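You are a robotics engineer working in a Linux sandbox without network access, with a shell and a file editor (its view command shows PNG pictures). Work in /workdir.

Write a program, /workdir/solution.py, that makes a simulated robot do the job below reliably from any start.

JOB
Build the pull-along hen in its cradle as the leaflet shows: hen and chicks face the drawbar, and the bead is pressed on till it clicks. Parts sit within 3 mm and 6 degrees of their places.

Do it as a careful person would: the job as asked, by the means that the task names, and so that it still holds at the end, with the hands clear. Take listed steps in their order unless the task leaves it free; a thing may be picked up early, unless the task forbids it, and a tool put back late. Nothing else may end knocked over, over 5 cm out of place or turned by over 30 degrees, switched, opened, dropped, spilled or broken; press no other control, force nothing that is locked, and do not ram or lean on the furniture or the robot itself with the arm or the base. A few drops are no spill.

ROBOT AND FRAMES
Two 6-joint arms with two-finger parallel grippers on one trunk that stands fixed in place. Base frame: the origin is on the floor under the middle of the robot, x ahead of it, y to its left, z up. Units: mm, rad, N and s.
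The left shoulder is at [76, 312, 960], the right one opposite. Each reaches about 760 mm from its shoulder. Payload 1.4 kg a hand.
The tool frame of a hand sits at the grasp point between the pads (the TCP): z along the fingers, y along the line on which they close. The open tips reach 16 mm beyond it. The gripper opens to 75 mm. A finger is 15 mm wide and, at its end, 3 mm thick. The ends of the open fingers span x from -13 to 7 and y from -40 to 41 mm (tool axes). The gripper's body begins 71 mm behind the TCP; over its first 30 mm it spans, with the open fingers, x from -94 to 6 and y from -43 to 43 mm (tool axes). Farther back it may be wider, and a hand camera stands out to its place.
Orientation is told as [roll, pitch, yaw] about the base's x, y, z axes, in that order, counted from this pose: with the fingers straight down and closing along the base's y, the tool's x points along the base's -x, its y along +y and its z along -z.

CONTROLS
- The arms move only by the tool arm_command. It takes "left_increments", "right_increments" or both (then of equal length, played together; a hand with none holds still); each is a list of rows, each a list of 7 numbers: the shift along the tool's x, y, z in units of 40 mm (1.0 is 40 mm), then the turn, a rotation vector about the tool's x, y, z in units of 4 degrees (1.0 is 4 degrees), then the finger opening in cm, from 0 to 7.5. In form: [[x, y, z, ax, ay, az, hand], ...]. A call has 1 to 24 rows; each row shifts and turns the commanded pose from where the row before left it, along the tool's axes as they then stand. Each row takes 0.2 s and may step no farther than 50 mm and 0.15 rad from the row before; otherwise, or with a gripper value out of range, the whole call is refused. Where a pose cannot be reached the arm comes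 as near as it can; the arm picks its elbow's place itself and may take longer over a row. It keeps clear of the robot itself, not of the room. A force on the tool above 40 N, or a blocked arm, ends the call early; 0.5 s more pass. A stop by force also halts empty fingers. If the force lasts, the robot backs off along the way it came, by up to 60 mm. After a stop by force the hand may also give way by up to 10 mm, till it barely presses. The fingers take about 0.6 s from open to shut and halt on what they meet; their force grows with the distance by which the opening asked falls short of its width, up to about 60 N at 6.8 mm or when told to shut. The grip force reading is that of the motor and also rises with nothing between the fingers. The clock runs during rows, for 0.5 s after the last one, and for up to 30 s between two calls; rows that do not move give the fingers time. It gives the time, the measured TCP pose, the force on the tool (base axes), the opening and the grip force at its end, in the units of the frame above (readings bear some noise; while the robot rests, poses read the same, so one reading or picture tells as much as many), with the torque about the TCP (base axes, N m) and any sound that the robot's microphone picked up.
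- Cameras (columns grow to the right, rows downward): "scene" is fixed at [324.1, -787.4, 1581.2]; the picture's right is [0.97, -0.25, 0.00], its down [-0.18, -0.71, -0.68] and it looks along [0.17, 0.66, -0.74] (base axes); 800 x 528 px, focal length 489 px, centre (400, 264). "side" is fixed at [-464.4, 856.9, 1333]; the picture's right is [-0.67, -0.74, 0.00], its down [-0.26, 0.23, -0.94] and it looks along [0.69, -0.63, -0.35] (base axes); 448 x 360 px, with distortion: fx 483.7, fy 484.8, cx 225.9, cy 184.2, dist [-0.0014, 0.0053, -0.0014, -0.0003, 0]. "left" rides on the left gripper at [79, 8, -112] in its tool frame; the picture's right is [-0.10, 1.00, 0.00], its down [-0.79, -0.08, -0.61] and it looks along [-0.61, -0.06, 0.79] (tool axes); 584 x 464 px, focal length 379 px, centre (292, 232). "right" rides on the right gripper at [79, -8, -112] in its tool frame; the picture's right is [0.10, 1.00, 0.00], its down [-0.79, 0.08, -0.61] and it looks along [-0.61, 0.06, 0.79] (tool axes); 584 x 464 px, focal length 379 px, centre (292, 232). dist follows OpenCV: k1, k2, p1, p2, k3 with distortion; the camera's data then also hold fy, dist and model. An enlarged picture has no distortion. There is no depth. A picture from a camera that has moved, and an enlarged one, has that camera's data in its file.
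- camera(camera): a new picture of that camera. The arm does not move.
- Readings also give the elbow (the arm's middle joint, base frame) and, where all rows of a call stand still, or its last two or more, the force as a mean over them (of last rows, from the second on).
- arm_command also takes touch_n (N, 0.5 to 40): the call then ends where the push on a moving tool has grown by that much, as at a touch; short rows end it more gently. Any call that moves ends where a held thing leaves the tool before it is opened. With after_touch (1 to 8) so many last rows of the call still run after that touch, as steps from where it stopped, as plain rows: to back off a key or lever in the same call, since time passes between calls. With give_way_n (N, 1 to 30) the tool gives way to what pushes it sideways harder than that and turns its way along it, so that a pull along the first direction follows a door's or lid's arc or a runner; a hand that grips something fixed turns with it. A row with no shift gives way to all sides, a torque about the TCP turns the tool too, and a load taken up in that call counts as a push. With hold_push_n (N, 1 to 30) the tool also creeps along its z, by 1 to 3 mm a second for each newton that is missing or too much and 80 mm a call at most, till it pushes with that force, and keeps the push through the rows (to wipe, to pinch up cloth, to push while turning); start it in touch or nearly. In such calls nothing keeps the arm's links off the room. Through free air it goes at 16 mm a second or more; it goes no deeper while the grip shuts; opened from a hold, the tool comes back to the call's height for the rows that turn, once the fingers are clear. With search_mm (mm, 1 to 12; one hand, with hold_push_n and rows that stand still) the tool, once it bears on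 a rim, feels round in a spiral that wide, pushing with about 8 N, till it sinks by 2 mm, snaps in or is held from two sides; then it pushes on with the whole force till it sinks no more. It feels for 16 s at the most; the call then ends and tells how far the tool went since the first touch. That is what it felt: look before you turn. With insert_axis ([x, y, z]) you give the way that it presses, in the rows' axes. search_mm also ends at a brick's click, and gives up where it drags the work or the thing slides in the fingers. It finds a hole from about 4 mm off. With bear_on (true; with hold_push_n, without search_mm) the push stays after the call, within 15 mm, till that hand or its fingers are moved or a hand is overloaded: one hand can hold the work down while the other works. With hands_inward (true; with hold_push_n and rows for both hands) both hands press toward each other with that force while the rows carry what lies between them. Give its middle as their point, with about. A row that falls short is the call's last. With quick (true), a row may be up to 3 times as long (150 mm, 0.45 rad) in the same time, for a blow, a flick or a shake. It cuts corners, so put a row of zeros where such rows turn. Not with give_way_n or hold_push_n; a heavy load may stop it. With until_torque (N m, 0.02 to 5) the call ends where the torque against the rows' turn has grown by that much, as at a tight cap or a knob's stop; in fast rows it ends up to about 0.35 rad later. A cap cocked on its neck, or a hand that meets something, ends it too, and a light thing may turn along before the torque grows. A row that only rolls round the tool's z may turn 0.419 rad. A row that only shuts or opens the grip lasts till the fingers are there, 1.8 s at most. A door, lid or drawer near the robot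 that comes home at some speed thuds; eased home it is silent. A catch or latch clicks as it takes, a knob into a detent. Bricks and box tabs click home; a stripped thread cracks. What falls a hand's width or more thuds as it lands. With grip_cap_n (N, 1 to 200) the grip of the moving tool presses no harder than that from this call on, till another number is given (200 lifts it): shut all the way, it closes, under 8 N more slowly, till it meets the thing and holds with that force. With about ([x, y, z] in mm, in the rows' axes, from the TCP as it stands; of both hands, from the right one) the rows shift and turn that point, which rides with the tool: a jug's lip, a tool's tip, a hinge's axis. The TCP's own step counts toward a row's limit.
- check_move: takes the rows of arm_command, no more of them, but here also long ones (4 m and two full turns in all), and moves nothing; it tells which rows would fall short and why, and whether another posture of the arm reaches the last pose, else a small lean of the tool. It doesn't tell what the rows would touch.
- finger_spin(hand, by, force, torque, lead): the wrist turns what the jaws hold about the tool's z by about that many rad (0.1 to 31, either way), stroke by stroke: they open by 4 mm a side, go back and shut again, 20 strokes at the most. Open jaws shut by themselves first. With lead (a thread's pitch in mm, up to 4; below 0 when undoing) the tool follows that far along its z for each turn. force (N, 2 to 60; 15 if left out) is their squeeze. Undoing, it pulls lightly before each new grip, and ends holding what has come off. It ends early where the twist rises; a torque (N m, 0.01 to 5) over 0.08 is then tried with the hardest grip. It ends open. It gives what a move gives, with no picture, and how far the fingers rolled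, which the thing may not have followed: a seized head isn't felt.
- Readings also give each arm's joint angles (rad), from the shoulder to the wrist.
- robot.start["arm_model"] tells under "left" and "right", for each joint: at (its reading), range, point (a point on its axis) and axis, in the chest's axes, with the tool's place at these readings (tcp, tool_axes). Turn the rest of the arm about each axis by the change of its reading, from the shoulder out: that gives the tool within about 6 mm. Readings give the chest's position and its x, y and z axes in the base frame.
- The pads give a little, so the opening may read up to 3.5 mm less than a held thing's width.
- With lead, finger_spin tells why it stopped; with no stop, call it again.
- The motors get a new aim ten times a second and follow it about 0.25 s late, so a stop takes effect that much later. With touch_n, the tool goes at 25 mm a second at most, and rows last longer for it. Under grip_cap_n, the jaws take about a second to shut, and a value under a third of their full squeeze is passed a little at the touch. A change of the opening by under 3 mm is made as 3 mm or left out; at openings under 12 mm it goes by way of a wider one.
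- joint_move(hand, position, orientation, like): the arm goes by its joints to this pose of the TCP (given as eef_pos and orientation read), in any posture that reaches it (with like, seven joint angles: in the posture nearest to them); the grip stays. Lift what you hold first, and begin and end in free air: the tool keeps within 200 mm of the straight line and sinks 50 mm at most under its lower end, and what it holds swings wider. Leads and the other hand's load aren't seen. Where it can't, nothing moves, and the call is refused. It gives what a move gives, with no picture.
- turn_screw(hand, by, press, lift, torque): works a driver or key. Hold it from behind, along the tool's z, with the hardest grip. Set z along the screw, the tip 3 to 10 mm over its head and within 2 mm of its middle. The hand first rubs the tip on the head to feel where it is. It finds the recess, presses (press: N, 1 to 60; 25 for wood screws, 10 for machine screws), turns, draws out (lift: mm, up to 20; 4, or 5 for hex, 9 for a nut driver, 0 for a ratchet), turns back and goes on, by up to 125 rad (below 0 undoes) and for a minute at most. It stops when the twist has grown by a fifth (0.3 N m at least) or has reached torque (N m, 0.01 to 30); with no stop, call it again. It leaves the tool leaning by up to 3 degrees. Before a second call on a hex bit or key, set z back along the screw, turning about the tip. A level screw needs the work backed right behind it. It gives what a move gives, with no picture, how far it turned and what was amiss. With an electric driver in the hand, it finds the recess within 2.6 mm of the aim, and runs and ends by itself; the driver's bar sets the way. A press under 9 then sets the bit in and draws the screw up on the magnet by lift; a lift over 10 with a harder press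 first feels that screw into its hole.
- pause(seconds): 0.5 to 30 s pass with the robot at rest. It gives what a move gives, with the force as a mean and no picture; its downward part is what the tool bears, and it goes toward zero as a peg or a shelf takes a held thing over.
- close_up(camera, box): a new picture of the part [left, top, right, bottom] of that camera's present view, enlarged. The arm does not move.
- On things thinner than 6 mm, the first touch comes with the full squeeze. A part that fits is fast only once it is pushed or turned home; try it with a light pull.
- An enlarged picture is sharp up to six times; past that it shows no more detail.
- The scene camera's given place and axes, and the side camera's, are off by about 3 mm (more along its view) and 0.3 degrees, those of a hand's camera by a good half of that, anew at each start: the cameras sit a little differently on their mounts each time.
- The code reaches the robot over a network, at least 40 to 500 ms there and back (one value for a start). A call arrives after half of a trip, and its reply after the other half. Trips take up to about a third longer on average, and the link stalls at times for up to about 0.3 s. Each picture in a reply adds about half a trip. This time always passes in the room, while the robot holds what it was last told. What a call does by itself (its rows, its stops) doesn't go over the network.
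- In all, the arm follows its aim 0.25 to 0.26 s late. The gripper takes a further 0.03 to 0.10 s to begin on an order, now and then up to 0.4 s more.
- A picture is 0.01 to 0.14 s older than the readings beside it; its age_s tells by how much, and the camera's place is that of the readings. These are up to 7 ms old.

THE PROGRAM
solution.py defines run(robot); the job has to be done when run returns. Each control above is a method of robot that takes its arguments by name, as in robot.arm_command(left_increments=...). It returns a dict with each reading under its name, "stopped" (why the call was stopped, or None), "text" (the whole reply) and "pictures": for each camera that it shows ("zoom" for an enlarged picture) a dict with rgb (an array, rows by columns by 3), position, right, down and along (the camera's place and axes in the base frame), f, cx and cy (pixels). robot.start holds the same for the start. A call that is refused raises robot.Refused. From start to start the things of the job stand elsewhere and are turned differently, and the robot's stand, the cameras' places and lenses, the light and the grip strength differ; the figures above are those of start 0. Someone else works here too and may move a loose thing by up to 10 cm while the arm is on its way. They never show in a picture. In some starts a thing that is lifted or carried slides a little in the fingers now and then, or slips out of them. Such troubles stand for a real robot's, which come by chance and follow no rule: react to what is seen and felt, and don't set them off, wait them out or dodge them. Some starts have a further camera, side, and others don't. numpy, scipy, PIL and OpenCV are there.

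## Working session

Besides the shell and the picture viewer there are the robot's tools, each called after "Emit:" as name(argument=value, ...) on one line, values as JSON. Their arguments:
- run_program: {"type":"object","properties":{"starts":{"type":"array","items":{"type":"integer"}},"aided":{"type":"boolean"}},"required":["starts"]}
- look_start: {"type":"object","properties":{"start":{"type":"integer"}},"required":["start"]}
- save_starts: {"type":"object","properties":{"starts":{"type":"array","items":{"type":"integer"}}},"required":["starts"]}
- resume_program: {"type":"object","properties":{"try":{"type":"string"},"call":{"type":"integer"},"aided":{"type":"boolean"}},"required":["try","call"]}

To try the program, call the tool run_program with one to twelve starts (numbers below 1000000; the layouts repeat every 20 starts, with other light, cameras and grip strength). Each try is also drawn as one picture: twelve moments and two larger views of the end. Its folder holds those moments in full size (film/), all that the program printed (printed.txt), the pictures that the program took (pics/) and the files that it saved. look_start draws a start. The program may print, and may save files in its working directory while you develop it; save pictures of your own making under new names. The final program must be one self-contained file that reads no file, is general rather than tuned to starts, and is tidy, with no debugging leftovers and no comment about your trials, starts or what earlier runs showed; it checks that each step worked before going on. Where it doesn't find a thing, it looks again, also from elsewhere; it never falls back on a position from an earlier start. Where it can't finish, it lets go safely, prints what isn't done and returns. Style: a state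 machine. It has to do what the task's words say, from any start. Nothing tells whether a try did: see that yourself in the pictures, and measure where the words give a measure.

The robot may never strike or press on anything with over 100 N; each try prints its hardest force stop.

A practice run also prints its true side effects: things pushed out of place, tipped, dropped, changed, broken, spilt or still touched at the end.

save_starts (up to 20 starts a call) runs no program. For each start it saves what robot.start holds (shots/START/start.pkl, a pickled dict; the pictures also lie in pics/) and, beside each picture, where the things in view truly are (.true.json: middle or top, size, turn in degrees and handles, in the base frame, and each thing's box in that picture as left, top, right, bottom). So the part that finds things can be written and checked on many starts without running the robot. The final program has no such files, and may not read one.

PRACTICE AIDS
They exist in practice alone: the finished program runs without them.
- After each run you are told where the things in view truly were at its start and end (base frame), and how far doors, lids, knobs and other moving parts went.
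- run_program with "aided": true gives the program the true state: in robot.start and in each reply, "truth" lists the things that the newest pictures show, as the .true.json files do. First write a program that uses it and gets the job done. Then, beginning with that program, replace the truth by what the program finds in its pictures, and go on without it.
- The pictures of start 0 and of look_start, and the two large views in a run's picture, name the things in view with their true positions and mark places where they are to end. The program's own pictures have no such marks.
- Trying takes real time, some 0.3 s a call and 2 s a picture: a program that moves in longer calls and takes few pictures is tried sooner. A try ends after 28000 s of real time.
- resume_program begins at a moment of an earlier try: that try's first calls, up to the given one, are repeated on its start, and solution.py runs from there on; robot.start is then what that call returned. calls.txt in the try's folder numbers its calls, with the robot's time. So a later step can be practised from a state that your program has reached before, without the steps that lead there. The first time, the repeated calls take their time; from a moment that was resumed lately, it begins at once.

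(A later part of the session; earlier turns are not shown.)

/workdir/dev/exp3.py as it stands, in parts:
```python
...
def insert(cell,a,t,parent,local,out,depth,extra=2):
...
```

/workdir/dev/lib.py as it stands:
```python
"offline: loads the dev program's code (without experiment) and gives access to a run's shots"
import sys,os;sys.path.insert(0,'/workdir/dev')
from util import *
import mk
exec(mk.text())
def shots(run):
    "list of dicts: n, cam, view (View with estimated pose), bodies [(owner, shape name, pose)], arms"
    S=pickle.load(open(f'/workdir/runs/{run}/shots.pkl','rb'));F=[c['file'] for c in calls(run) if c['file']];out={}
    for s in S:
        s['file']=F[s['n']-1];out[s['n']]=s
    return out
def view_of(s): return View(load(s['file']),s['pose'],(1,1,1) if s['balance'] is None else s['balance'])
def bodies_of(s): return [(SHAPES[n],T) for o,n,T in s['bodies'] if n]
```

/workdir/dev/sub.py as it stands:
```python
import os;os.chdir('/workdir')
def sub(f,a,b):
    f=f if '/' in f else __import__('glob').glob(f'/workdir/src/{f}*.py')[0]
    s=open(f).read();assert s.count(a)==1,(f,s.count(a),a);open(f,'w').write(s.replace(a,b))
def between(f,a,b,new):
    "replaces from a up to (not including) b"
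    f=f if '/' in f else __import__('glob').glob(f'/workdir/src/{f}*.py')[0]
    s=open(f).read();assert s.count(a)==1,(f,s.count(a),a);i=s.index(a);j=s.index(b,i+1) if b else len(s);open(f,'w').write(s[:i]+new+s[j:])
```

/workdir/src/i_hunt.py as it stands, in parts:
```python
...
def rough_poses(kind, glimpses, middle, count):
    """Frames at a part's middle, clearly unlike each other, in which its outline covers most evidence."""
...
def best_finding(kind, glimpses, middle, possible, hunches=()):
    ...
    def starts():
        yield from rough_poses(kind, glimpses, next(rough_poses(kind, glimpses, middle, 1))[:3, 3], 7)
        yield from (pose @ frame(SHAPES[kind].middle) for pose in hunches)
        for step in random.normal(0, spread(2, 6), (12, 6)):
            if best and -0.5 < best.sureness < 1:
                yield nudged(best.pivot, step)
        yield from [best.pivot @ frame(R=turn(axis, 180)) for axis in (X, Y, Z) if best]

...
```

```bash
cd /workdir && cat src/k_travel.py
```

```text
# ---------------------------------------------------------------- travelling

TRAVEL_ROOM, AMPLE_ROOM, ELBOW_ROOM = 14.0, 30.0, 45.0
JOINT_LEVERS = np.array([480.0, 480.0, 350.0, 230.0, 180.0, 100.0])


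class Space:
    """The room that an arm, with its load, has among the things and beside the other arm."""

    def __init__(self, cell, arm):
        self.arm, other = arm, arm.other
        load = cell.riding_on(arm)[1:]
        self.load = np.concatenate([place(t.local, t.shape.sparse) for t in load] + [np.zeros((0, 3))])
        self.obstacles = cell.obstacles(load, hand_bodies(other.pose, other.gap))
        self.other_hand, self.other_limbs = hand_balls(other.pose, other.gap), limb_balls(other, other.q)

    def room(self, postures):
        """The tool's pose and the least clearance in each posture. The arms' bulky parts need more."""
        tools = np.array([self.arm.pose_at(q) for q in postures])
        hand, limbs = hand_balls(tools, np.full(len(tools), self.arm.gap)), np.array([limb_balls(self.arm, q) for q in postures])
        laden = np.concatenate([hand, [np.c_[place(T, self.load), np.ones(len(self.load))] for T in tools]], 1)
        balls = np.concatenate([laden, limbs], 1)
        bulky = np.min([between_balls(balls, self.other_limbs), between_balls(limbs, self.other_hand),
                        between_balls(hand[:, PALM], self.other_hand[PALM])], 0)
        return tools, np.min([self.obstacles.clearance(balls, AMPLE_ROOM), between_balls(laden, self.other_hand[PALM]),
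                              bulky - BULK_ROOM + TRAVEL_ROOM, room_at_trunk(laden)], 0)


def detours(arm, q):
    """Postures that lead away from things."""
    tool = arm.pose_at(q)
    inward = unit((arm.chain.foot - tool[:3, 3]) * [1, 1, 0])
    poses = [shifted(tool @ frame(-back * Z), up * Z + near * inward)
             for back, up, near in ((0, 40, 0), (0, 80, 0), (0, 140, 0), (45, 0, 0), (90, 0, 0), (40, 50, 0),
                                    (50, 110, 0), (0, 50, 40), (0, 100, 80), (0, 15, 70), (0, 25, 10), (20, 0, 20))]
    postures, room = arm.reach(np.array(poses))
    return [*postures[room > 2], *(q - [0, lift, 0, 0, 0, 0] for lift in (0.15, 0.35))]


def find_way(space, start, goal, thrift=1.0):
    """Postures that lead from one to the other with room to spare, and the room at each."""
    ends, end_room = space.room([start, goal])

    def spare(postures):
        tools, room = space.room(postures)
        near_ends = end_room + 0.12 / thrift * strides(tools[:, None], ends) - 0.6 * thrift
        return room, room >= np.minimum(TRAVEL_ROOM / thrift, near_ends.min(1))

    random = np.random.default_rng(int(thrift))
    scattered = (start + (goal - start) * random.random((40, 1)) + random.normal(0, 0.25, (40, 6))
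                 - [0, 0.3, 0, 0, 0, 0]).clip(JOINT_RANGE[:, 0] + 0.1, JOINT_RANGE[:, 1] - 0.1)
    vias = np.array([*detours(space.arm, start), *detours(space.arm, goal), *scattered])
    nodes = np.vstack([start, goal, vias[spare(vias)[1] & (vias[:, 2] > ELBOW_ZERO + 2 * LEAST_BEND)]])
    cost, legs = cdist(nodes * JOINT_LEVERS, nodes * JOINT_LEVERS) + 30, {}
    while True:
        total, before = dijkstra(cost, indices=0, return_predecessors=True)
        if np.isinf(total[1]):
            return find_way(space, start, goal, thrift + 1) if thrift < 3 else None
        route = [1]
        while route[0]:
            route.insert(0, before[route[0]])
        steps = list(zip(route, route[1:]))
        for a, b in (step for step in steps if step not in legs):
            postures = np.linspace(nodes[a], nodes[b], int(cost[a, b] / 16) + 2)[1:]
            room, enough = spare(postures)
            if not enough.all():
                cost[a, b] = cost[b, a] = np.inf
                break
            legs[a, b] = postures, room
        else:
            return [np.concatenate(part) for part in zip(*(legs[step] for step in steps))]


def follow(arm, postures, room, short):
    """Drives along a way, the slower the less room there is, and stops short of its end."""
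    tools = np.array([arm.read] + [arm.chain.tool(q) for q in postures])
    rows = np.cumsum(strides(tools[1:], tools[:-1]) / np.clip(1.5 * room, 10, 45)).astype(int)
    far = np.nonzero(strides(tools[1:], tools[-1]) >= short)[0]
    if len(far):
        kept = np.append(np.nonzero(np.diff(rows[:far[-1] + 1]))[0], far[-1])
        arm.drive(tools[kept + 1], pace=48)
        arm.idle_force = max(arm.idle_force, arm.force)


def park(cell, arm):
    way = find_way(Space(cell, arm), arm.q, PARKED)
    if way is None:
        raise Setback(f"the {arm.side} arm has no way back")
    follow(arm, *way, 0)


def travel(cell, arm, goal, short=0.0):
    """Takes an arm to a tool pose. An idle arm that is in the way is parked first."""
    posture, room = arm.solve(goal)
    if room < -1:
        raise Setback(f"the {arm.side} arm cannot reach")
    other = arm.other
    idle = len(cell.riding_on(other)) == 1 and other.escape is None and np.abs(other.q - PARKED).max() > 0.1
    crowded = idle and between_balls(arm_balls(arm, goal, arm.gap), arm_balls(other, other.pose, other.gap)) < ELBOW_ROOM
    way = None if crowded else find_way(Space(cell, arm), arm.q, posture)
    if way is None and idle:
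        park(cell, other)
        way = find_way(Space(cell, arm), arm.q, posture)
    if way is None:
        raise Impasse(f"the {arm.side} arm has no clear way")
    follow(arm, *way, short)


def set_opening(cell, arm, opening):
    """Opens or shuts an empty hand, after drawing it back from whatever the fingers would meet."""
    if abs(arm.opening - opening) < 1:
        return
    other = arm.other
    obstacles, gaps = cell.obstacles(extra=hand_bodies(other.pose, other.gap)), np.linspace(arm.gap, opening, 12)
    for q in (arm.q, *detours(arm, arm.q)):
        if obstacles.clearance(hand_balls(np.array([arm.pose_at(q)] * len(gaps)), gaps)).min() > 4:
            if q is not arm.q:
                travel(cell, arm, arm.pose_at(q))
            break
    arm.spread_to(opening)


# ---------------------------------------------------------------- choosing viewpoints

def looking(eye, target):
    return frame(eye, tool_axes(target - eye, -Z + 1e-3 * X))


def in_sight(cell, eye, target, things, unseen):
    """How well some things near a point show from an eye, 0 to 1."""
    lens = dict(rgb=np.zeros((64, 64, 3)), f=32 * np.linalg.norm(target - eye) / (0.7 * WINDOW), cx=32, cy=32)
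    view = View(lens, looking(eye, target))
    owners, bodies = cell.bodies()
    everything = Drawing(view, bodies, [i for i, owner in enumerate(owners) if owner is not unseen])
    merit = 1.0
    for thing in things:
        group = [i for i, owner in enumerate(owners) if owner in cell.riding_on(thing)]
        shown = np.isin(everything.owners[everything.face], group).sum()
        merit *= shown / max(np.count_nonzero(Drawing(view, bodies, group).face), 1)
    return merit


def onlookers(cell, target, things):
    """The fixed cameras that have a fair view of some things near a point."""
    return [name for name, camera in cell.cameras.items() if camera.parent is None and camera.covers(target)
            and in_sight(cell, camera.pose[:3, 3], target, things, None) > 0.35]


def crossing(rays, across):
    """How far rays are from running along any of some directions, 0 to 1."""
    return np.prod([np.linalg.norm(np.cross(rays, unit(a)), axis=-1) for a in across], 0) * np.ones(len(rays))


def viewpoint(cell, arm, target, things, across, distances, work):
    """A tool pose, clear of the other tool's poses, from which things near a point show well; and how well."""
    random, count = np.random.default_rng(0), 6000
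    mount = cell.cameras[arm.side].local
    aside = np.c_[random.uniform(-20, -8, count), random.uniform(-10, 10, count), np.zeros(count)] * DEGREE
    turns = Rotation.random(count, random_state=0)
    eyes = frames(target - turns.apply(Z) * random.uniform(*distances, (count, 1)),
                  (turns * Rotation.from_rotvec(aside)).as_matrix())
    tools = eyes @ inv(mount)
    effort = strain(arm, tools) + np.linalg.norm((arm.reach(tools)[0] - arm.q) * JOINT_LEVERS, axis=1) / 900
    far = np.linalg.norm(eyes[:, :3, 3] - target, axis=1)
    rays = unit(eyes[:, :3, 3] - target)
    hoped = crossing(rays, across) * np.exp(-effort / 12) * (distances[0] / far) ** 0.4 * (rays[:, 2] > 0.12)
    hoped *= tools[:, 2, 3] > TABLE + 2 * max((t.shape.radius for t in cell.things if t.kind in PINCHES and not t.known), default=0)
    other = np.vstack([arm_balls(arm.other, T, arm.other.gap) for T in (arm.other.pose, *work)])
    space, best = Space(cell, arm), (None, 0.0)
    for _ in range(90):
        k = hoped.argmax()
        if hoped[k] <= best[1]:
            break
        if (between_balls(arm_balls(arm, tools[k], WIDE_OPEN), other) > ELBOW_ROOM + 5
                and space.room([arm.reach(tools[k])[0]])[1][0] > 25):
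            merit = hoped[k] * in_sight(cell, eyes[k, :3, 3], target, things, arm)
            best = max(best, (tools[k], merit), key=lambda pair: pair[1])
            hoped[rays @ rays[k] > np.cos(12 * DEGREE)] = 0
        hoped[k] = 0
    return best


def post_observer(cell, arm, target, things, across=(), distances=(200, 400), work=()):
    """Takes an idle arm to where its camera sees things well, and tells whether there is such a place."""
    goal, merit = viewpoint(cell, arm, target, things, across, distances, work)
    if merit > 0.05:
        set_opening(cell, arm, WIDE_OPEN)
        travel(cell, arm, goal)
    return merit > 0.05


# ---------------------------------------------------------------- pressing with the fingertips

HOLD_OFFSET, HOLD_FORCE = 18.0, 26.0
FIRM, HARDEST = 20.0, 32.0


def fingertip(axes):
    """The point of shut fingers that meets a level face first."""
    return [1.4, 0, TIP + 0.8] - np.multiply.outer(np.clip(30 * axes[..., 2, 0], -5, 5), X)


def bearing_pose(cell, arm, spots, others):
    """Where shut fingertips can bear down on one of some spots, clear of the other tool's poses; and the cost."""
    random, count = np.random.default_rng(0), 5000
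    angles = random.uniform(-1, 1, (count, 3)) * [180, 60, 10 if len(spots) == 1 else 30]
    axes = Rotation.from_euler("ZYX", angles, degrees=True).as_matrix() @ HAND_DOWN
    tools = frames(random.choice(spots, count) - np.einsum("nij,nj->ni", axes, fingertip(axes)), axes)
    cost = strain(arm, tools, 20 * Z) + 12 * (1 + tools[:, 2, 2])
    other = np.vstack([arm_balls(arm.other, T, arm.other.gap + LEAVING_PLAY) for T in others])
    order = np.argsort(cost)[:min(300, np.isfinite(cost).sum())]
    if len(order):
        order = order[cell.obstacles().clearance(hand_balls(shifted(tools[order], 7 * Z), 0 * order)) > 4.5]
    room = np.array([between_balls(bulk_balls(arm, T), other) for T in tools[order]])
    if not np.any(room > BULK_ROOM):
        return None, np.inf
    cost = np.where(room > BULK_ROOM, cost[order] + 100 / np.clip(room, 1, 120), np.inf)
    return tools[order[cost.argmin()]], cost.min()


def come_to_bear(cell, arm, pose):
    """Brings shut fingertips to just above a pose."""
    set_opening(cell, arm, 0)
    travel(cell, arm, shifted(pose, 28 * Z))
    arm.escape = 30 * Z
    arm.settle(shifted(pose, 8 * Z), (1.5, 1.5, 3), fingertip(pose), np.eye(3))


def bear_down(arm, pose, depth):
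    """Presses ever harder with the fingertips until they have sunk by some depth, and tells how far they sank."""
    tip, force, sunk = fingertip(pose), 8.0, 0.0
    for _ in range(15):
        arm.press(shifted(pose, -(sunk + 1) * Z), -force * Z, tip)
        miss = arm.miss(pose, tip)
        if np.linalg.norm(miss[:2]) > 7:
            break
        moving, sunk = -miss[2] > sunk + 1.2, max(sunk, -miss[2])
        if sunk > depth + 1 or not moving and force >= (FIRM if sunk > depth - 2.5 else HARDEST):
            break
        force += 3 * (not moving)
    return sunk


def holding_pose(cell, arm, side, work):
    """Where an arm can press on one side of the chassis while the other works; None if nowhere."""
    spots = place(cell.chassis.pose, [(side * HOLD_OFFSET, y, 0) for y in range(-165, 135, 3)])
    return bearing_pose(cell, arm, spots, work)[0]


def hold_down(cell, arm, side, work):
    """Presses on one side of the chassis until the arm is told to get clear; tells whether there is room to."""
    pose = holding_pose(cell, arm, side, work)
    if pose is not None:
        come_to_bear(cell, arm, pose)
        arm.go(pose, pace=3, pressing=True)
        arm.press(pose, -HOLD_FORCE * Z, fingertip(pose))
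        cell.chassis.jostle()
    return pose is not None


def top_spots(part):
    """Points on the upper faces of a part, away from their edges."""
    specks, faces = part.shape.specks
    spots = place(part.pose, specks[part.shape.normals[faces] @ part.pose[2, :3] > 0.8])
    around = cKDTree(spots).query_ball_point(spots, 6.5, return_length=True)
    return spots[around >= 0.9 * np.percentile(around, 90)]


def slides(cell, arm, part, obstacles):
    """Poses in which an arm's fingertips can bear on a lying part, each with a clear way to slide it."""
    random, count = np.random.default_rng(0), 40000
    spots, axes = random.choice(top_spots(part), count), Rotation.random(count, random_state=0).as_matrix()
    tools = frames(spots - np.einsum("nij,nj->ni", axes, fingertip(axes)), axes)
    tools = tools[np.isfinite(strain(arm, tools, 28 * Z)) & (tools[:, 2, 2] < -0.4)][:2500]
    hands = hand_balls(tools, np.zeros(len(tools)))
    if len(tools):
        tools = tools[(cell.obstacles().clearance(hands + [0, 0, 7, 0]) > 4.5) & (obstacles.clearance(hands) > 2.5)]
    if not len(tools):
        return
    tools, shifts = random.choice(tools, 3000), random.normal(0, 75, (3000, 3)) * [1, 1, 0]
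    cost = strain(arm, tools) + strain(arm, shifted(tools, shifts), 28 * Z) + 6 * (1 + tools[:, 2, 2])
    ends, margin = tools[:, :2, 3] + shifts[:, :2], part.shape.radius
    sane = np.all((ends > WHOLE_TABLE[0] + margin) & (ends < WHOLE_TABLE[1] - [0, margin]), 1)
    points = place(part.pose, part.shape.sparse)
    body = points[points[:, 2] > points[:, 2].min() + 5]
    least = min(obstacles.fine.query(body)[0].min() - 0.5, 3)
    for k in np.nonzero(sane & np.isfinite(cost) & (np.linalg.norm(shifts, axis=1) > 20))[0]:
        hands = hand_balls(shifted(tools[[k] * 5], np.outer(np.linspace(0.2, 1, 5), shifts[k])), np.zeros(5))
        if obstacles.clearance(hands).min() > 2.5:
            motions = towed(part, place(tools[k], fingertip(tools[k])), shifts[k])
            swept = np.concatenate([place(T, body) for T in motions])
            if obstacles.clearance(np.c_[swept, np.ones(len(swept))]) > least - 1:
                yield cost[k], tools[k], shifts[k], motions[-1] @ part.pose


def best_slide(cell, part):
    """The arm, its pose and the shift that bring a fallen part to where it offers the most grips, or else far."""
    obstacles, grips, plans = cell.obstacles([part]), grips_for(part.kind, True), []
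    some = Grips(grips.frames[::5], grips.widths[::5], grips.costs[::5])
    for arm in cell.arms.values():
        for cost, tool, shift, pose in itertools.islice(slides(cell, arm, part, obstacles), 150):
            poses = pose @ likenesses(part.kind)[::3]
            offered = Stop(arm, some, poses, 0, 20 * Z, TAKING_PLAY, obstacles, 0.4).workable(2)
            length = np.linalg.norm(shift)
            merit = np.log(np.exp(-offered.costs / 4).sum()) - length / 150 if len(offered.costs) else length / 50 - 20
            plans.append((merit - cost / 10 - shift[0] / 50, arm, tool, shift))
    if not plans:
        raise Setback(f"the {part.kind} lies out of reach")
    return max(plans, key=lambda plan: plan[0])[1:]
```

```bash
cd /workdir && cat dev/t52.py && cat dev/hunt.py | head -60 && grep -n "ROUND" src/*.py | head -20 && grep "TRUE STUDY" runs/059_start4*/log.txt | cut -c1-200 | head -60
```

```text
"t52.py RUN:pic ... re-runs the pose search on recorded studies"
from hunt import *
rows=[];_F=Finding.__init__;L=[]
def F_(s,*a): _F(s,*a);L.append(s.sureness)
Finding.__init__=F_
for a in sys.argv[1:]:
    if ':' in a: run,a=a.split(':');run=run.replace('_','_start');S=shots(run);log=open(f'/workdir/runs/{run}/log.txt').read()
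    import re
    m=re.search(r'TRUE STUDY (\w+) (held)? \[(.*?)\] pic '+a+r'\b',log);kind=m[1];c=np.array(m[3].split(),float);n=int(a);ns=[n]
    while len(ns)<3 and S[ns[0]-1]['cam'] not in[S[k]['cam'] for k in ns]: ns.insert(0,ns[0]-1)
    shape=SHAPES[kind];G=[Glimpse(view_of(S[k]),[(SHAPES[b],T) for o,b,T in S[k]['bodies'] if b and not(b==kind and np.linalg.norm(place(T,shape.middle)-c)<shape.radius+5)],shape) for k in ns if S[k]['cam']!='side']
    t=time.time();L.clear();F=best_finding(kind,G,c,lambda p:True);print(a,kind,F.pivot[:3,3].round(),F.pose[2,:3],f'{F.sureness:.2f} t {time.time()-t:.0f}',np.array(L).round(1),flush=True)
    row=[tile(g,F.pivot[:3,3],shape.radius*1.15+6,F) for g in G]+[tile(g,F.pivot[:3,3],shape.radius*1.15+6,odds=True) for g in G];rows.append(np.hstack((row+[row[0]*0]*6)[:6]))
Image.fromarray(np.vstack(rows)).save(os.environ.get('OUT','/tmp/a.png'))
"offline: python3 hunt.py episodes... -> /tmp/a.png"
from lib import *
from PIL import Image
E=pickle.load(open('/workdir/dev/ep058.pkl','rb'));rows=[]
def tile(g,c,r,F=None,odds=False,S=150):
    v=g.view;p=v.project(c);d=place(inv(v.pose),c)[2];k=S/2/(v.f/d*r);M=np.array([[k,0,S/2-k*p[0]],[0,k,S/2-k*p[1]]])
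    src=(255*(np.clip(v.rgb,0,255)/255)**.8).astype(np.uint8) if not odds else np.dstack([(127+127*g.odds).astype(np.uint8)]*3)
    im=cv2.warpAffine(cv2.GaussianBlur(src,(0,0),max(.4/k,.01)),M,(S,S),flags=cv2.INTER_CUBIC)
    if F is not None:
        B=g.bodies+[(g.shape,F.pose)];e=Drawing(v,B,[len(B)-1],g.backdrop).edges(len(B)-1,3/k,3000)
        for q in e['pixel']: cv2.circle(im,tuple(np.round((M@np.r_[q,1])*16).astype(int)),3,(255,0,255),-1,cv2.LINE_AA,4)
    return im
if __name__=='__main__':
  for i in map(int,sys.argv[1:]):
    e=E[i];shape=SHAPES[e['kind']];P=Poll(shape,Obstacles([(SHAPES[k],T) for o,k,T in e['S'][e['a']]['bodies'] if k and o not in('left','right',e['kind'])]));G=[];t=time.time()
    for n,s in e['S'].items():
        v=view_of(s);B=[(SHAPES[k],T) for o,k,T in s['bodies'] if k and not(k==e['kind'] and all(np.linalg.norm(q-place(T,shape.middle))>5 for q in e['known']))]
        G.append((n,s['cam'],v,B))
    wide={}
    for n,cam,v,B in G:
        if v.f<(400 if cam in('left','right') else 2000): P.add(Glimpse(v,B,shape))
    c,amt=P.likeliest();best={}
    for n,cam,v,B in G:
        d=place(inv(v.pose),c)[2];eye=tuple(np.round(v.pose[:3,3]/50))
        if d>50 and v.inside(v.project(c),v.f/d*shape.radius*.5) and v.f/d>best.get(eye,(0,))[0]: best[eye]=(v.f/d,n,v,B)
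    gl=[(sc,Glimpse(v,B,shape)) for sc,n,v,B in best.values()];near=c+np.random.default_rng(0).normal(0,shape.radius/3,(200,1,3));near[...,2]=np.maximum(near[...,2],c[2])
    gl=[g for sc,g in sorted(gl,key=lambda x:-min(x[0],2)*np.mean(x[1].at(near)!=0)**2)][:3]
    if not gl: print(i,'no view');continue
    t1=time.time();Fs=best_finding(e['kind'],gl,c);F=Fs[0]
    def far(a,b): return apart(a.pose@nearest_likeness(e['kind'],inv(a.pose)@b.pose),b.pose)[1]>20
    riv=next((f for f in Fs if far(F,f)),F)
    print(i,e['kind'],'eyes',len(P.votes),'spot',c,f'amt {amt:.2f}','true',e['true'] and e['true']['centre'],'fit',F.pivot[:3,3].round(),f'merit {F.merit/F.area.sum():.2f} rival {riv.merit/F.area.sum():.2f} ev',F.evidence/(F.area+1),'edges',F.edges,'area',F.area.round(),f't {t1-t:.0f} {time.time()-t1:.0f}',flush=True)
    r=shape.radius*1.15+6;m=F.pivot[:3,3];row=[tile(g,m,r,F) for g in gl];row=(row+[row[0]*0]*3)[:3]+[tile(gl[0],m,r,None,True)];cv2.putText(row[0],str(i),(2,12),0,.45,(255,255,0));rows.append(np.hstack(row))
  rows+=[rows[0]*0]*(len(rows)%2);Image.fromarray(np.vstack([np.hstack(rows[i:i+2]) for i in range(0,len(rows),2)])).save(os.environ.get('OUT','/tmp/a.png'))
src/i_hunt.py:132:    axes = np.concatenate([level, Rotation.random(1200 if kind in ROUND else 5000, random_state=0).as_matrix()])
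src/i_plan.py:138:ROUND = ("wheel", "pin", "bead")
src/i_plan.py:201:    if kind in ROUND:
src/j_route.py:68:        turned = np.cross(step[3:], self.local_out) if self.kind in ROUND else step[3:]
runs/059_start41/log.txt:TRUE STUDY pin  [358. -72. 751.] pic 121 -> [350. -69. 746.] up [ 1.    0.06 -0.  ] sure 0.75 rival 0.08 cpu 4
runs/059_start41/log.txt:TRUE STUDY pin  [334. -60. 747.] pic 129 -> [350. -69. 746.] up [ 1.   -0.06  0.  ] sure 0.74 rival 0.15 cpu 4
runs/059_start41/log.txt:TRUE STUDY pin  [358. -72. 751.] pic 134 -> [350. -69. 746.] up [ 0.76  0.64 -0.  ] sure 0.74 rival -0.14 cpu 4
runs/059_start41/log.txt:TRUE STUDY pin  [ 590. -124.  755.] pic 141 -> [ 590. -109.  761.] up [-0.75 -0.29  0.6 ] sure 0.00 rival -2.21 cpu 4
runs/059_start41/log.txt:TRUE STUDY pin  [ 594. -144.  771.] pic 145 -> [ 590. -126.  766.] up [0.12 0.39 0.91] sure 0.11 rival 0.59 cpu 4
runs/059_start41/log.txt:TRUE STUDY pin  [518.  44. 763.] pic 153 -> [522.  38. 758.] up [ 0.91  0.41 -0.04] sure 0.09 rival -0.87 cpu 5
runs/059_start41/log.txt:TRUE STUDY pin held [350. -65. 767.] pic 163 -> [350. -66. 768.] up [-1.   -0.07 -0.01] sure 1.35 rival 0.21 moved [ 1.19  0.43  0.59 -0.3  -0.78 -0.14] cpu 3
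runs/059_start41/log.txt:TRUE STUDY pin  [526. 116. 755.] pic 208 -> [527. 113. 750.] up [-0.28 -0.83  0.48] sure 1.31 rival 0.49 cpu 4
runs/059_start41/log.txt:TRUE STUDY pin held [527. 114. 771.] pic 215 -> [526. 114. 771.] up [0.23 0.85 0.47] sure 1.04 rival 0.47 moved [-0.53  0.06  0.04 -0.07  0.21 -4.  ] cpu 4
runs/059_start41/log.txt:TRUE STUDY bar  [402. 296. 751.] pic 245 -> [397. 304. 745.] up [ 0.  0. -1.] sure 1.46 rival 0.51 cpu 5
runs/059_start41/log.txt:TRUE STUDY bar held [396. 303. 765.] pic 251 -> [396. 303. 764.] up [-0. -0.  1.] sure 1.43 rival 0.51 moved [ 0.73 -0.4   0.96 -0.82 -0.43  0.07] cpu 4
runs/059_start41/log.txt:TRUE STUDY bead  [466. 184. 751.] pic 274 -> [470. 185. 752.] up [ 0.03  0.13 -0.99] sure 0.96 rival 0.75 cpu 5
runs/059_start41/log.txt:TRUE STUDY bead held [473. 184. 772.] pic 281 -> [472. 184. 772.] up [ 0.02  0.12 -0.99] sure 0.71 rival 0.86 moved [ 0.26  1.01 -0.18 -1.19 -0.   -0.51] cpu 4
runs/059_start41/log.txt:TRUE STUDY hen  [ 614. -384.  807.] pic 317 -> [ 601. -391.  775.] up [-0.92  0.07  0.38] sure -0.22 rival 2.59 cpu 8
runs/059_start41/log.txt:TRUE STUDY hen  [ 626. -448.  799.] pic 322 -> [ 607. -377.  804.] up [ 0.85 -0.48  0.2 ] sure 0.08 rival -0.92 cpu 8
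runs/059_start41/log.txt:TRUE STUDY hen  [ 562. -344.  807.] pic 329 -> [ 601. -388.  787.] up [ 0.41 -0.77  0.48] sure 0.00 rival -45.52 cpu 9
runs/059_start41/log.txt:TRUE STUDY hen  [ 566. -424.  787.] pic 334 -> [ 603. -370.  775.] up [-0.96 -0.27 -0.11] sure -0.09 rival 4.42 cpu 8
runs/059_start41/log.txt:TRUE STUDY hen  [ 618. -324.  835.] pic 342 -> [ 607. -394.  797.] up [ 0.8  -0.51  0.3 ] sure 0.13 rival -0.28 cpu 9
runs/059_start41/log.txt:TRUE STUDY hen  [ 614. -332.  767.] pic 347 -> [ 601. -376.  817.] up [ 0.7  -0.56 -0.43] sure -0.18 rival 2.79 cpu 10
runs/059_start41/log.txt:TRUE STUDY hen  [ 566. -280.  823.] pic 354 -> [ 577. -358.  828.] up [-0.57 -0.71 -0.41] sure -0.46 rival 1.98 cpu 10
runs/059_start41/log.txt:TRUE STUDY hen  [ 562. -396.  847.] pic 359 -> [ 608. -388.  801.] up [ 0.86 -0.48  0.14] sure 0.20 rival -0.36 cpu 9
runs/059_start41/log.txt:TRUE STUDY hen  [550. 192. 791.] pic 367 -> [575. 200. 766.] up [ 0.91 -0.34  0.25] sure -0.88 rival 1.05 cpu 8
runs/059_start41/log.txt:TRUE STUDY hen  [490. 220. 787.] pic 372 -> [549. 220. 762.] up [ 1.  0. -0.] sure -0.87 rival 1.20 cpu 8
runs/059_start41/log.txt:TRUE STUDY hen  [562. 192. 787.] pic 380 None cpu 7
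runs/059_start41/log.txt:TRUE STUDY hen  [506. 224. 775.] pic 385 -> [544. 219. 762.] up [-0.99  0.1  -0.1 ] sure -0.69 rival 1.38 cpu 8
runs/059_start41/log.txt:TRUE STUDY hen  [566. 256. 771.] pic 393 None cpu 7
runs/059_start41/log.txt:TRUE STUDY hen  [506. 156. 783.] pic 398 -> [557. 190. 766.] up [ 0.91 -0.34  0.25] sure -0.94 rival 1.01 cpu 9
runs/059_start41/log.txt:TRUE STUDY hen  [ 554. -308.  819.] pic 406 -> [ 609. -383.  797.] up [-0.76  0.04  0.64] sure 0.17 rival -0.42 cpu 8
runs/059_start41/log.txt:TRUE STUDY hen  [ 598. -388.  803.] pic 416 -> [ 599. -393.  787.] up [ 0.48 -0.72  0.49] sure -0.02 rival 26.55 cpu 9
runs/059_start41/log.txt:TRUE STUDY hen  [ 638. -436.  783.] pic 421 -> [ 605. -375.  795.] up [-0.87  0.46  0.16] sure -0.19 rival 2.63 cpu 9
runs/059_start41/log.txt:TRUE STUDY chick  [458. -88. 759.] pic 432 -> [452. -91. 747.] up [ 1. -0. -0.] sure 0.69 rival -0.19 cpu 6
runs/059_start41/log.txt:TRUE STUDY chick  [ 466. -120.  747.] pic 437 -> [453. -91. 751.] up [ 0.96 -0.2   0.22] sure -0.08 rival 8.16 cpu 6
runs/059_start41/log.txt:TRUE STUDY chick  [438. -60. 751.] pic 445 -> [452. -91. 747.] up [ 1. -0. -0.] sure 0.46 rival -0.61 cpu 5
runs/059_start41/log.txt:TRUE STUDY chick  [426. -96. 747.] pic 450 -> [452. -91. 747.] up [ 1. -0. -0.] sure 0.59 rival -0.43 cpu 5
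runs/059_start41/log.txt:TRUE STUDY chick  [458. -88. 759.] pic 458 -> [452. -91. 747.] up [ 1. -0. -0.] sure 0.62 rival -0.55 cpu 6
runs/059_start41/log.txt:TRUE STUDY chick held [450. -90. 767.] pic 471 -> [450. -90. 767.] up [1. 0. 0.] sure 1.06 rival 0.07 moved [-0.4   0.3  -0.09 -0.19 -0.22  0.21] cpu 6
runs/059_start41/log.txt:TRUE STUDY chick  [ 402. -436.  767.] pic 506 -> [ 418. -429.  764.] up [ 0.84 -0.09  0.53] sure -1.16 rival 1.37 cpu 5
runs/059_start41/log.txt:TRUE STUDY chick  [ 394. -460.  743.] pic 511 -> [ 402. -442.  762.] up [ 0.83  0.06 -0.55] sure 0.44 rival -0.55 cpu 5
runs/059_start41/log.txt:TRUE STUDY chick  [ 430. -456.  775.] pic 519 -> [ 403. -442.  762.] up [ 0.83  0.06 -0.55] sure 1.18 rival 0.27 cpu 5
runs/059_start41/log.txt:TRUE STUDY chick held [ 401. -442.  784.] pic 526 -> [ 401. -442.  783.] up [ 0.84  0.07 -0.54] sure 0.89 rival 0.02 moved [-0.64  0.11  0.2   0.1  -0.06  0.15] cpu 5
runs/059_start42/log.txt:TRUE STUDY wheel  [598. 232. 771.] pic 48 -> [597. 253. 769.] up [-1.  0.  0.] sure 1.27 rival -0.07 cpu 7
runs/059_start42/log.txt:TRUE STUDY wheel held [597. 253. 787.] pic 55 -> [595. 253. 786.] up [-1.   -0.01  0.  ] sure 1.00 rival -0.39 moved [ 0.8   1.53 -0.21  0.02  0.1   0.02] cpu 7
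runs/059_start42/log.txt:TRUE STUDY pin  [610.  64. 755.] pic 107 -> [611.  70. 744.] up [-0.48 -0.88  0.  ] sure 1.44 rival 0.67 cpu 4
runs/059_start42/log.txt:TRUE STUDY pin held [612.  69. 769.] pic 114 -> [613.  70. 767.] up [-0.47 -0.88  0.01] sure 1.34 rival 0.88 moved [ 0.42  2.34 -0.73  0.58  0.71 -0.14] cpu 4
runs/059_start42/log.txt:TRUE STUDY pin  [582. 228. 763.] pic 145 -> [584. 219. 764.] up [0.33 0.95 0.  ] sure 1.23 rival 0.53 cpu 5
runs/059_start42/log.txt:TRUE STUDY pin held [584. 220. 785.] pic 152 -> [584. 220. 786.] up [-0.36 -0.93  0.  ] sure 1.16 rival 0.42 moved [ 0.01  0.28 -0.1   0.53  0.2   2.16] cpu 4
runs/059_start42/log.txt:TRUE STUDY pin  [586. 148. 751.] pic 202 -> [584. 159. 746.] up [0.39 0.92 0.  ] sure 1.51 rival 0.51 cpu 4
runs/059_start42/log.txt:TRUE STUDY pin held [583. 160. 766.] pic 209 -> [583. 159. 767.] up [0.93 0.37 0.02] sure 1.26 rival 0.68 moved [ 0.28  0.35  0.6  -0.9  -0.16 -3.19] cpu 4
runs/059_start42/log.txt:TRUE STUDY bar  [538. 148. 763.] pic 252 -> [540. 158. 745.] up [-0. -0. -1.] sure 1.42 rival 0.61 cpu 6
runs/059_start42/log.txt:TRUE STUDY bar held [540. 157. 764.] pic 258 -> [539. 158. 764.] up [-0.  0.  1.] sure 1.36 rival 0.63 moved [ 0.39  0.57 -0.17  0.01 -0.07 -0.01] cpu 4
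runs/059_start42/log.txt:TRUE STUDY hen  [550. -32. 819.] pic 314 -> [546. -27. 820.] up [ 0.96 -0.21  0.19] sure 1.21 rival 0.30 cpu 9
runs/059_start42/log.txt:TRUE STUDY hen held [543. -28. 831.] pic 321 -> [542. -28. 831.] up [ 0.95 -0.24  0.2 ] sure 1.21 rival 0.03 moved [-0.02 -0.39  0.13 -0.04  0.03 -0.04] cpu 9
runs/059_start42/log.txt:TRUE STUDY wing  [ 514. -312.  759.] pic 344 -> [ 523. -321.  745.] up [ 1. -0.  0.] sure 1.37 rival 0.57 cpu 7
runs/059_start42/log.txt:TRUE STUDY wing held [ 523. -322.  767.] pic 351 -> [ 523. -322.  766.] up [1. 0. 0.] sure 1.28 rival 0.75 moved [-1.15 -0.52  0.03 -0.25  0.09  0.07] cpu 6
runs/059_start42/log.txt:TRUE STUDY blue  [ 690. -344.  755.] pic 411 -> [ 707. -347.  743.] up [ 1.   -0.01 -0.02] sure 1.15 rival 0.44 cpu 5
runs/059_start42/log.txt:TRUE STUDY blue  [ 690. -348.  759.] pic 419 -> [ 707. -346.  745.] up [ 1.   -0.01  0.  ] sure 1.09 rival 0.16 cpu 4
runs/059_start42/log.txt:TRUE STUDY blue  [ 694. -344.  751.] pic 428 -> [ 707. -347.  745.] up [ 1.   -0.01  0.01] sure 1.13 rival 0.09 cpu 5
runs/059_start42/log.txt:TRUE STUDY blue  [ 690. -352.  759.] pic 436 -> [ 710. -350.  745.] up [ 1.   -0.01  0.  ] sure 1.07 rival 0.15 cpu 4
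runs/059_start42/log.txt:TRUE STUDY blue  [ 694. -344.  755.] pic 444 -> [ 710. -350.  745.] up [ 1.   -0.    0.01] sure 1.07 rival 0.14 cpu 4
runs/059_start42/log.txt:TRUE STUDY blue  [ 698. -340.  751.] pic 453 -> [ 709. -342.  745.] up [ 1.   -0.01  0.  ] sure 1.16 rival 0.04 cpu 5
```

```bash
cd /workdir && cat src/i_plan.py
```

```text
# ---------------------------------------------------------------- keeping clear

TIP, LEAFLET_FRONT, BULK_ROOM = 16.0, 672.0, 36.0
TRUNK_FRONT, TRUNK_TOP = 160.0, 960.0
CAMERA_AT = np.array([79.0, 0.0, -112.0])


def finger_at(z):
    """The finger's span along the tool's x, and its inner and outer face, at some z."""
    return [np.interp(-z, -FINGER[:, 0], column) for column in FINGER[:, 1:].T]


def fill_hand():
    """Balls that fill a shut hand: middle, radius, and the way each goes as the hand opens."""
    balls, z = [], TIP - 1.3
    while z > -62:
        back, front, inner, outer = finger_at(z)
        r = (outer - inner) / 2
        for x in np.linspace(back + r, front - 0.8 * r, int((front - back) / (1.3 * r)) + 1):
            balls += [(x, side * (inner + r), z, 1.05 * r, side) for side in (1, -1)]
        z -= 1.2 * r
    balls += [(x, y, -80, 11, 0) for x in np.linspace(-85, -4, 6) for y in np.linspace(-34, 34, 5)]
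    balls += [(x, y, -90, 16, 0) for x in (-80, -44, -9) for y in (-29, 0, 29)]
    balls += [(-44, 0, z, 42, 0) for z in (-125, -160, -195)]
    balls += [(80, y, -112, 17, 0) for y in (-8, 8)] + [(x, 0, -112, 12, 0) for x in (15, 35, 55)]
    return np.array(balls)


HAND = fill_hand()
PALM = HAND[:, 4] == 0


def hand_balls(tools, gaps):
    """The hand's balls (x, y, z, radius) for some tool poses and openings."""
    local = HAND[:, :3] + np.multiply.outer(np.asarray(gaps) / 2, np.outer(HAND[:, 4], Y))
    middles = local @ np.swapaxes(tools[..., :3, :3], -1, -2) + tools[..., None, :3, 3]
    return np.concatenate([middles, np.broadcast_to(HAND[:, 3:4], middles.shape[:-1] + (1,))], -1)


def limb_balls(arm, q):
    return np.array([(*(start + (end - start) * (k + 1) / count), radius)
                     for (start, end), (radius, length) in zip(arm.chain.limbs(q), LIMBS.values())
                     for count in [round(length / 38)] for k in range(count)])


def arm_balls(arm, tool, gap):
    return np.vstack([hand_balls(tool, gap), limb_balls(arm, arm.chain.solve(tool)[0])])


def bulk_balls(arm, tool):
    """An arm without its fingers."""
    return np.vstack([hand_balls(tool, 0.0)[PALM], limb_balls(arm, arm.chain.solve(tool)[0])])


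def between_balls(these, those):
    """The least distance between two sets of balls; the first may be a stack of sets."""
    far = np.linalg.norm(these[..., None, :3] - those[:, :3], axis=-1)
    return (far - these[..., None, 3] - those[:, 3]).min((-1, -2))


def room_in_cell(balls, depth):
    """The room above the table and before the leaflet, which leans somewhere beyond that depth."""
    x, y, z, radius = np.moveaxis(balls, -1, 0)
    leaflet = np.maximum(depth + 0.3 * (z - TABLE) - x, np.maximum(y - 110, -320 - y))
    return np.minimum(z - TABLE, leaflet) - radius


def room_at_trunk(balls):
    return (np.maximum(balls[..., 0] - TRUNK_FRONT, balls[..., 2] - TRUNK_TOP) - balls[..., 3]).min(-1)


class Obstacles:
    """Some bodies, each a (shape, pose) pair, in a cell of some depth or by themselves."""

    def __init__(self, bodies, depth=None):
        self.depth = depth
        self.fine, self.coarse = (
            cKDTree(np.concatenate([place(pose, getattr(shape, grain)) for shape, pose in bodies] + [[0 * Z]]),
                    balanced_tree=False, compact_nodes=False) for grain in ("cloud", "sparse"))

    def clearance(self, balls, most=6.0):
        """The least room around each set of balls."""
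        room = np.minimum(room_in_cell(balls, self.depth), most) if self.depth else np.full(balls.shape[:-1], float(most))
        radii = balls.reshape(-1, *balls.shape[-2:])[0, :, 3]
        for tree, low, high in ((self.fine, 0, 4), (self.fine, 4, 8), (self.coarse, 8, 20),
                                (self.coarse, 20, 99)):
            chosen = (radii > low) & (radii <= high)
            if chosen.any():
                far = tree.query(balls[..., chosen, :3], eps=0.05,
                                 distance_upper_bound=radii[chosen].max() + most)[0]
                room[..., chosen] = np.minimum(room[..., chosen], far - radii[chosen])
        return room.min(-1)


# ---------------------------------------------------------------- choosing grips

def slanted(degrees):
    """A direction in the plane of an upright part, from its front round to its top."""
    return turn(X, degrees) @ Y


# For each kind: a point between the pads, the line on which they close, and a cost.
PINCHES = {
    "wheel": [((0, 0, 0), Y, 0), ((3, 0, 2), Y, 0.5), ((3, 0, 6), Y, 1.2), ((0, 0, 21), X, 1.5)],
    "pin": [((0, 0, 27.7), Y, 0), ((0, 0, 30.7), Y, 0.5)],
    "bar": [((0, y, z), X, 0.02 * abs(y - 19) + 0.4 * (z - 6)) for y in (6, 19, 32) for z in (6, 7.5, 9)],
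    "bead": [((0, 0, 10.5), Y, 0)],
    "hen": [((0, y, z), X, 0) for y, z in ((40, 106), (-20, 66), (18, 72), (44, 60), (-46, 62))]
           + [((x, 46.9, 106.7), slanted(-22), 1) for x in (-4, 4)] + [((x, 5, 46.5), Y, 6) for x in (-19, 19)],
    "wing": [((0, y, z), X, 0) for y, z in ((4, 10), (17, 9), (-18, 7), (2, -11), (20, -5), (-14, -5))]
            + [((x, -0.6, 8), slanted(-9), 1.5 + 0.2 * abs(x)) for x in (-2.5, 0, 2.5)]
            + [((x, 6, 1), slanted(105), 1 + 0.2 * abs(x)) for x in (-5.5, -4, -2.5, 0, 2.5, 4, 5.5)]
            + [((x, 7.5, -1), slanted(79.5), 14) for x in (-2.5, 2.5)],
    "teal": [((0, -2, 44), X, 0), ((0, -1, 26), X, 0.3), ((0, -1, 10), X, 0.5), ((0, -2, 39.4), Y, 1),
             ((0, -2, 45), Y, 1.2), ((0, -0.3, 10), Y, 1), ((0, -0.6, 16), Y, 1)],
    "orange": [((0, -12, 44), X, 0), ((0, -4, 26), X, 0.3), ((0, -1, 10), X, 0.5),
               ((0, -9.5, 37.4), slanted(21), 1), ((0, -11, 43), slanted(10), 1.2), ((0, -12, 45), slanted(21), 1.2),
               ((0, -1.5, 10), slanted(10), 1), ((0, -2.5, 16), slanted(12), 1)],
    "blue": [((0, -19, 32), X, 0), ((0, -7, 19), X, 0.3), ((0, -2, 6), X, 0.5), ((0, -12, 26), slanted(45), 1),
             ((0, -17, 30), slanted(41), 1), ((0, -2.5, 10), slanted(18), 1)],
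    "comb": [((0, 0.4, 13), X, 0), ((0, 0.4, 9.5), Y, 1.5)],
    "chick": [((0, 7.5, 36), X, 0), ((0, 0, 15), X, 0), ((0, 0, 15.5), Y, 2), ((0, 1, 30), slanted(10), 3)],
}
# Further pinches, for a part that has fallen.
SPARE_PINCHES = {
    "pin": [((0, 0, 10), Y, 3), ((0, 0, PIN_LENGTH / 2), Z, 6)],
    "bar": [((0, y, 5), Z, 2) for y in (-9, 19, 32)],
    "hen": [((0, 0, -10), Y, 5), ((0, -0.5, 1), Y, 5)],
    "wing": [((0, -5.9, -1.3), slanted(96), 3), ((0, 0, 2.8), slanted(27), 4), ((0, 6.1, -2.3), slanted(48), 4)],
    "teal": [((0, -0.8, 27), slanted(6), 3), ((0, 0, -10), Y, 3)],
    "orange": [((0, -4.3, 25.6), slanted(24), 3), ((0, 0, -10), Y, 3)],
    "blue": [((0, -9.2, 21), slanted(39), 3), ((0, 0, -10), Y, 3)],
    "comb": [((0, 0.4, 6), Z, 2), ((0, 0, -8.5), Y, 3), ((0, 5.8, 2.8), slanted(48), 5), ((0, -5.9, 2.3), slanted(132), 5)],
    "chick": [((0, 1.1, 9.4), slanted(12), 3), ((0, 0, -10), Y, 3), ((0, -2.4, 15.9), slanted(153), 5)],
}
ROUND = ("wheel", "pin", "bead")
GRIP_DEPTHS = ((5.0, 0.6), (10.0, 0.0))


class Grips:
    """Some ways to hold a part: tool frames in its own frame, their widths and their costs."""

    def __init__(self, frames, widths, costs, origins=None):
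        self.frames, self.widths, self.costs = np.array(frames), np.array(widths), np.array(costs)
        self.origins = origins


def pad_contacts(points):
    """Where closing fingers meet points given in the tool's axes, and how far from opposite.

    None where a finger would only catch them with its edge or its root.
    """
    x, y, z = points[points[:, 2] < TIP + 0.7].T
    back, front, inner, _ = finger_at(z)
    within = np.minimum(TIP - z, np.minimum(x - back, front - x))
    faces, patches = [], []
    for side in (1, -1):
        height = np.where(within > -0.7, side * y - inner, -np.inf)
        faces.append(side * height.max())
        patches.append(np.c_[x, z][(height > height.max() - 0.6) & (within > 1.5) & (z > TIP - 32)])
    if len(patches[0]) and len(patches[1]):
        return faces, np.arctan2(cKDTree(patches[0]).query(patches[1])[0].min(), faces[0] - faces[1]) / DEGREE
    return None


def approaches(point, closing, cost, fallen):
    """Points and directions for a pinch, with their costs; a lying part is also pinched nearer its top."""
    start = unit(np.cross(closing, Y if abs(closing[0]) > 0.5 else X))
    ways = [turn(closing, angle) @ start for angle in range(0, 360, 3)]
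    yield from ((point, way, cost) for way in ways)
    for x in (-4, -2.5, 2.5, 4) if fallen and point[0] == closing[0] == 0 else ():
        yield from ((point + x * X, way, cost + 0.4 * abs(x)) for way in ways[::2] if way[0] * np.sign(x) < -0.4)


@lru_cache(None)
def grips_for(kind, fallen):
    """Every approach to every pinch with which the pads get a fair hold."""
    shape, found = SHAPES[kind], []
    for pinch in PINCHES[kind] + SPARE_PINCHES.get(kind, []) * fallen:
        for (point, way, cost), side, (depth, extra) in itertools.product(approaches(*pinch, fallen), (1, -1), GRIP_DEPTHS):
            tool = (frame(point, tool_axes(way, side * pinch[1]))
                    @ frame([-0.7 * np.mean(finger_at(TIP - depth)[:2]), 0, depth - TIP]))
            x, _, z = place(inv(tool), shape.sparse).T
            if np.any((z < -60) & (x > -100) & ((x < 12) | (z < -90))):
                continue
            contacts = pad_contacts(place(inv(tool), shape.cloud))
            if contacts and contacts[1] < 10.5:
                (high, low), skew = contacts
                found.append((tool @ frame([0, (high + low) / 2, 0]), high - low,
                              cost + extra + max(skew - 5, 0) / 3))
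    return Grips(*zip(*found))


@lru_cache(None)
def likenesses(kind):
    """The turns that leave a part looking the same."""
    if kind == "wheel":
        return np.array([frame(R=turn(X, a) @ turn(Z, b)) for a in range(0, 360, 12) for b in (0, 180)])
    if kind in ROUND:
        return np.array([frame(R=turn(Z, a)) for a in range(0, 360, 12)])
    if kind == "bar":
        return np.array([frame(), frame(BAR_THICKNESS * Z, turn(Y, 180))])
    return np.eye(4)[None]


def nearest_likeness(kind, pose):
    turns = likenesses(kind)
    return turns[(turns[:, :3, :3] * pose[:3, :3]).sum((1, 2)).argmax()]


BACK_OFF, HOVER = 30.0, 5.0
TAKING_PLAY, LEAVING_PLAY = 10.0, 7.0
LEAST_ROOM = 4.0


def strain(arm, tools, ways=(0, 0, 0)):
    """What it costs an arm to work at some tool poses: more near its mishaps, endless where it cannot."""
    q, room = arm.reach(tools)
    room = np.min([room, arm.reach(tools @ frame(-BACK_OFF * Z))[1] + 3, arm.reach(shifted(tools, ways))[1]], 0)
    cost = 0.35 * (q[:, 4] - np.pi / 2) ** 2 + 0.1 * q[:, 5] ** 2 + 0.8 * (1 + tools[:, 2, 2])
    cost += sum(2.5 * np.exp(-(strides(tools, mishap) / 40) ** 2) for mishap in arm.mishaps)
    return np.where(room > LEAST_ROOM, cost + 10 * np.exp((LEAST_ROOM - np.maximum(room, 0)) / 5.5), np.inf)


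def least_room(checks, least):
    """The least clearance over some checks, each (obstacles, tool poses, openings)."""
    room = np.full(len(checks[0][1]), 6.0)
    for obstacles, tools, gaps in checks:
        left = room > least
        if left.any():
            room[left] = np.minimum(room[left], obstacles.clearance(hand_balls(tools[left], gaps[left])))
    return room


class Stop:
    """What it costs one arm to take or leave a part somewhere, by grip and by the part's pose.

    ways are the shifts that free the part from those poses.
    Clearance is only worked out when asked for.
    """

    def __init__(self, arm, grips, poses, costs, ways, play, obstacles, least):
        self.grips, self.poses, self.play = grips, poses, play
        self.ways = np.broadcast_to(ways, (len(poses), 3))
        self.obstacles, self.least = obstacles, least
        self.cost = np.full((len(grips.frames), len(poses)), np.inf)
        self.checked = np.zeros(self.cost.shape, bool)
        for k, pose in enumerate(poses):
            tools = pose @ grips.frames
            sane = (tools[:, 2, 2] < 0.25) & (tools[:, 2] @ [*CAMERA_AT, 1] > TABLE + 18)
            sane[sane] = arm.reach(tools[sane])[1] > LEAST_ROOM
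            if sane.any():
                self.cost[sane, k] = strain(arm, tools[sane], self.ways[k])
        self.cost += costs

    def check(self, grips, poses):
        fresh = ~self.checked[grips, poses] & np.isfinite(self.cost[grips, poses])
        grips, poses = grips[fresh], poses[fresh]
        self.checked[grips, poses] = True
        tools, shut = self.poses[poses] @ self.grips.frames[grips], self.grips.widths[grips] - 1.5
        wide = shut + 1.5 + self.play
        room = least_room([(self.obstacles, at, gaps) for at, gaps in (
            (tools, wide), (tools, shut), (tools @ frame(-0.4 * BACK_OFF * Z), wide),
            (tools @ frame(-BACK_OFF * Z), wide), (shifted(tools, self.ways[poses] / 2), shut),
            (shifted(tools, self.ways[poses]), shut))], self.least)
        self.cost[grips, poses] += np.where(room > self.least, 6 * np.exp(-room / 1.6), np.inf)

    def workable(self, rounds=10):
        """The grips that work here, with their costs."""
        every = np.arange(len(self.cost))
        for _ in range(rounds):
            self.check(every, (self.cost + ~self.checked * 0.5).argmin(1))
        cost = np.where(self.checked, self.cost, np.inf)
        good = np.isfinite(cost.min(1))
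        return Grips(self.grips.frames[good], self.grips.widths[good], (self.grips.costs + cost.min(1))[good],
                     cost.argmin(1)[good])


def best_grip(grips, stops, limit=np.inf):
    """The cheapest grip for some stops: its cost, its number, and the pose chosen at each stop."""
    for effort in itertools.count():
        hoped = [stop.cost + ~stop.checked * 0.02 * effort for stop in stops]
        total = grips.costs + sum(cost.min(1) for cost in hoped)
        order = np.argsort(total)[:60]
        order = order[total[order] < limit]
        if not len(order):
            return np.inf, None, None
        chosen = np.array([cost[order].argmin(1) for cost in hoped])
        if all(stop.checked[order[0], pose] for stop, pose in zip(stops, chosen[:, 0])):
            return total[order[0]], order[0], chosen[:, 0]
        left = np.ones(len(order), bool)
        for stop, poses in zip(stops[::-1], chosen[::-1]):
            stop.check(order[left], poses[left])
            left &= np.isfinite(stop.cost[order, poses])
```

```bash
cd /workdir && python3 - <<'E'
import sys;sys.path.insert(0,'dev')
from sub import *
sub('/workdir/src/i_hunt.py',"""        yield from rough_poses(kind, glimpses, next(rough_poses(kind, glimpses, middle, 1))[:3, 3], 7)
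""","""        centre = next(rough_poses(kind, glimpses, middle, 1))[:3, 3]
        yield from rough_poses(kind, glimpses, centre, 24 if kind == "bead" else 7)
""")
E
dev/b full && cd dev && rm -f /tmp/a.png && time python3 t52.py 059_41:274 281 && grep "TRUE STUDY bead" ../runs/05*/log.txt | cut -c1-150
```

```text
274 bead [472. 187. 750.] [ 0.53  0.83 -0.18] 0.61 t 10 [ 0.   0.2 -0.  -0.1  0.6  0.6  0.2  0.4  0.4 -0.1  0.2  0.1 -0.2  0.1  0.1 -0.2 -0.2  0.1 -0.1  0.   0.1 -0.2 -0.   0.1  0.5  0.6  0.5  0.5  0.5  0.6  0.5  0.3  0.5  0.4  0.4  0.2  0.   0.1  0.5]
281 bead [467. 186. 773.] [ 0.78 -0.63  0.03] -0.28 t 6 [-0.5 -0.2 -0.5 -0.6 -0.2 -0.4 -0.6 -0.2 -0.2 -1.3 -0.7 -0.2 -0.4 -0.8 -1.3 -1.  -0.5 -1.1 -0.2 -1.6 -0.1 -1.  -0.3 -1.  -0.3 -0.3 -0.5]
../runs/059_start41/log.txt:TRUE STUDY bead  [466. 184. 751.] pic 274 -> [470. 185. 752.] up [ 0.03  0.13 -0.99] sure 0.96 rival 0.75 cpu 5
../runs/059_start41/log.txt:TRUE STUDY bead held [473. 184. 772.] pic 281 -> [472. 184. 772.] up [ 0.02  0.12 -0.99] sure 0.71 rival 0.86 moved [ 0.26
real	0m18.642s
user	0m24.395s
sys	0m0.476s
```

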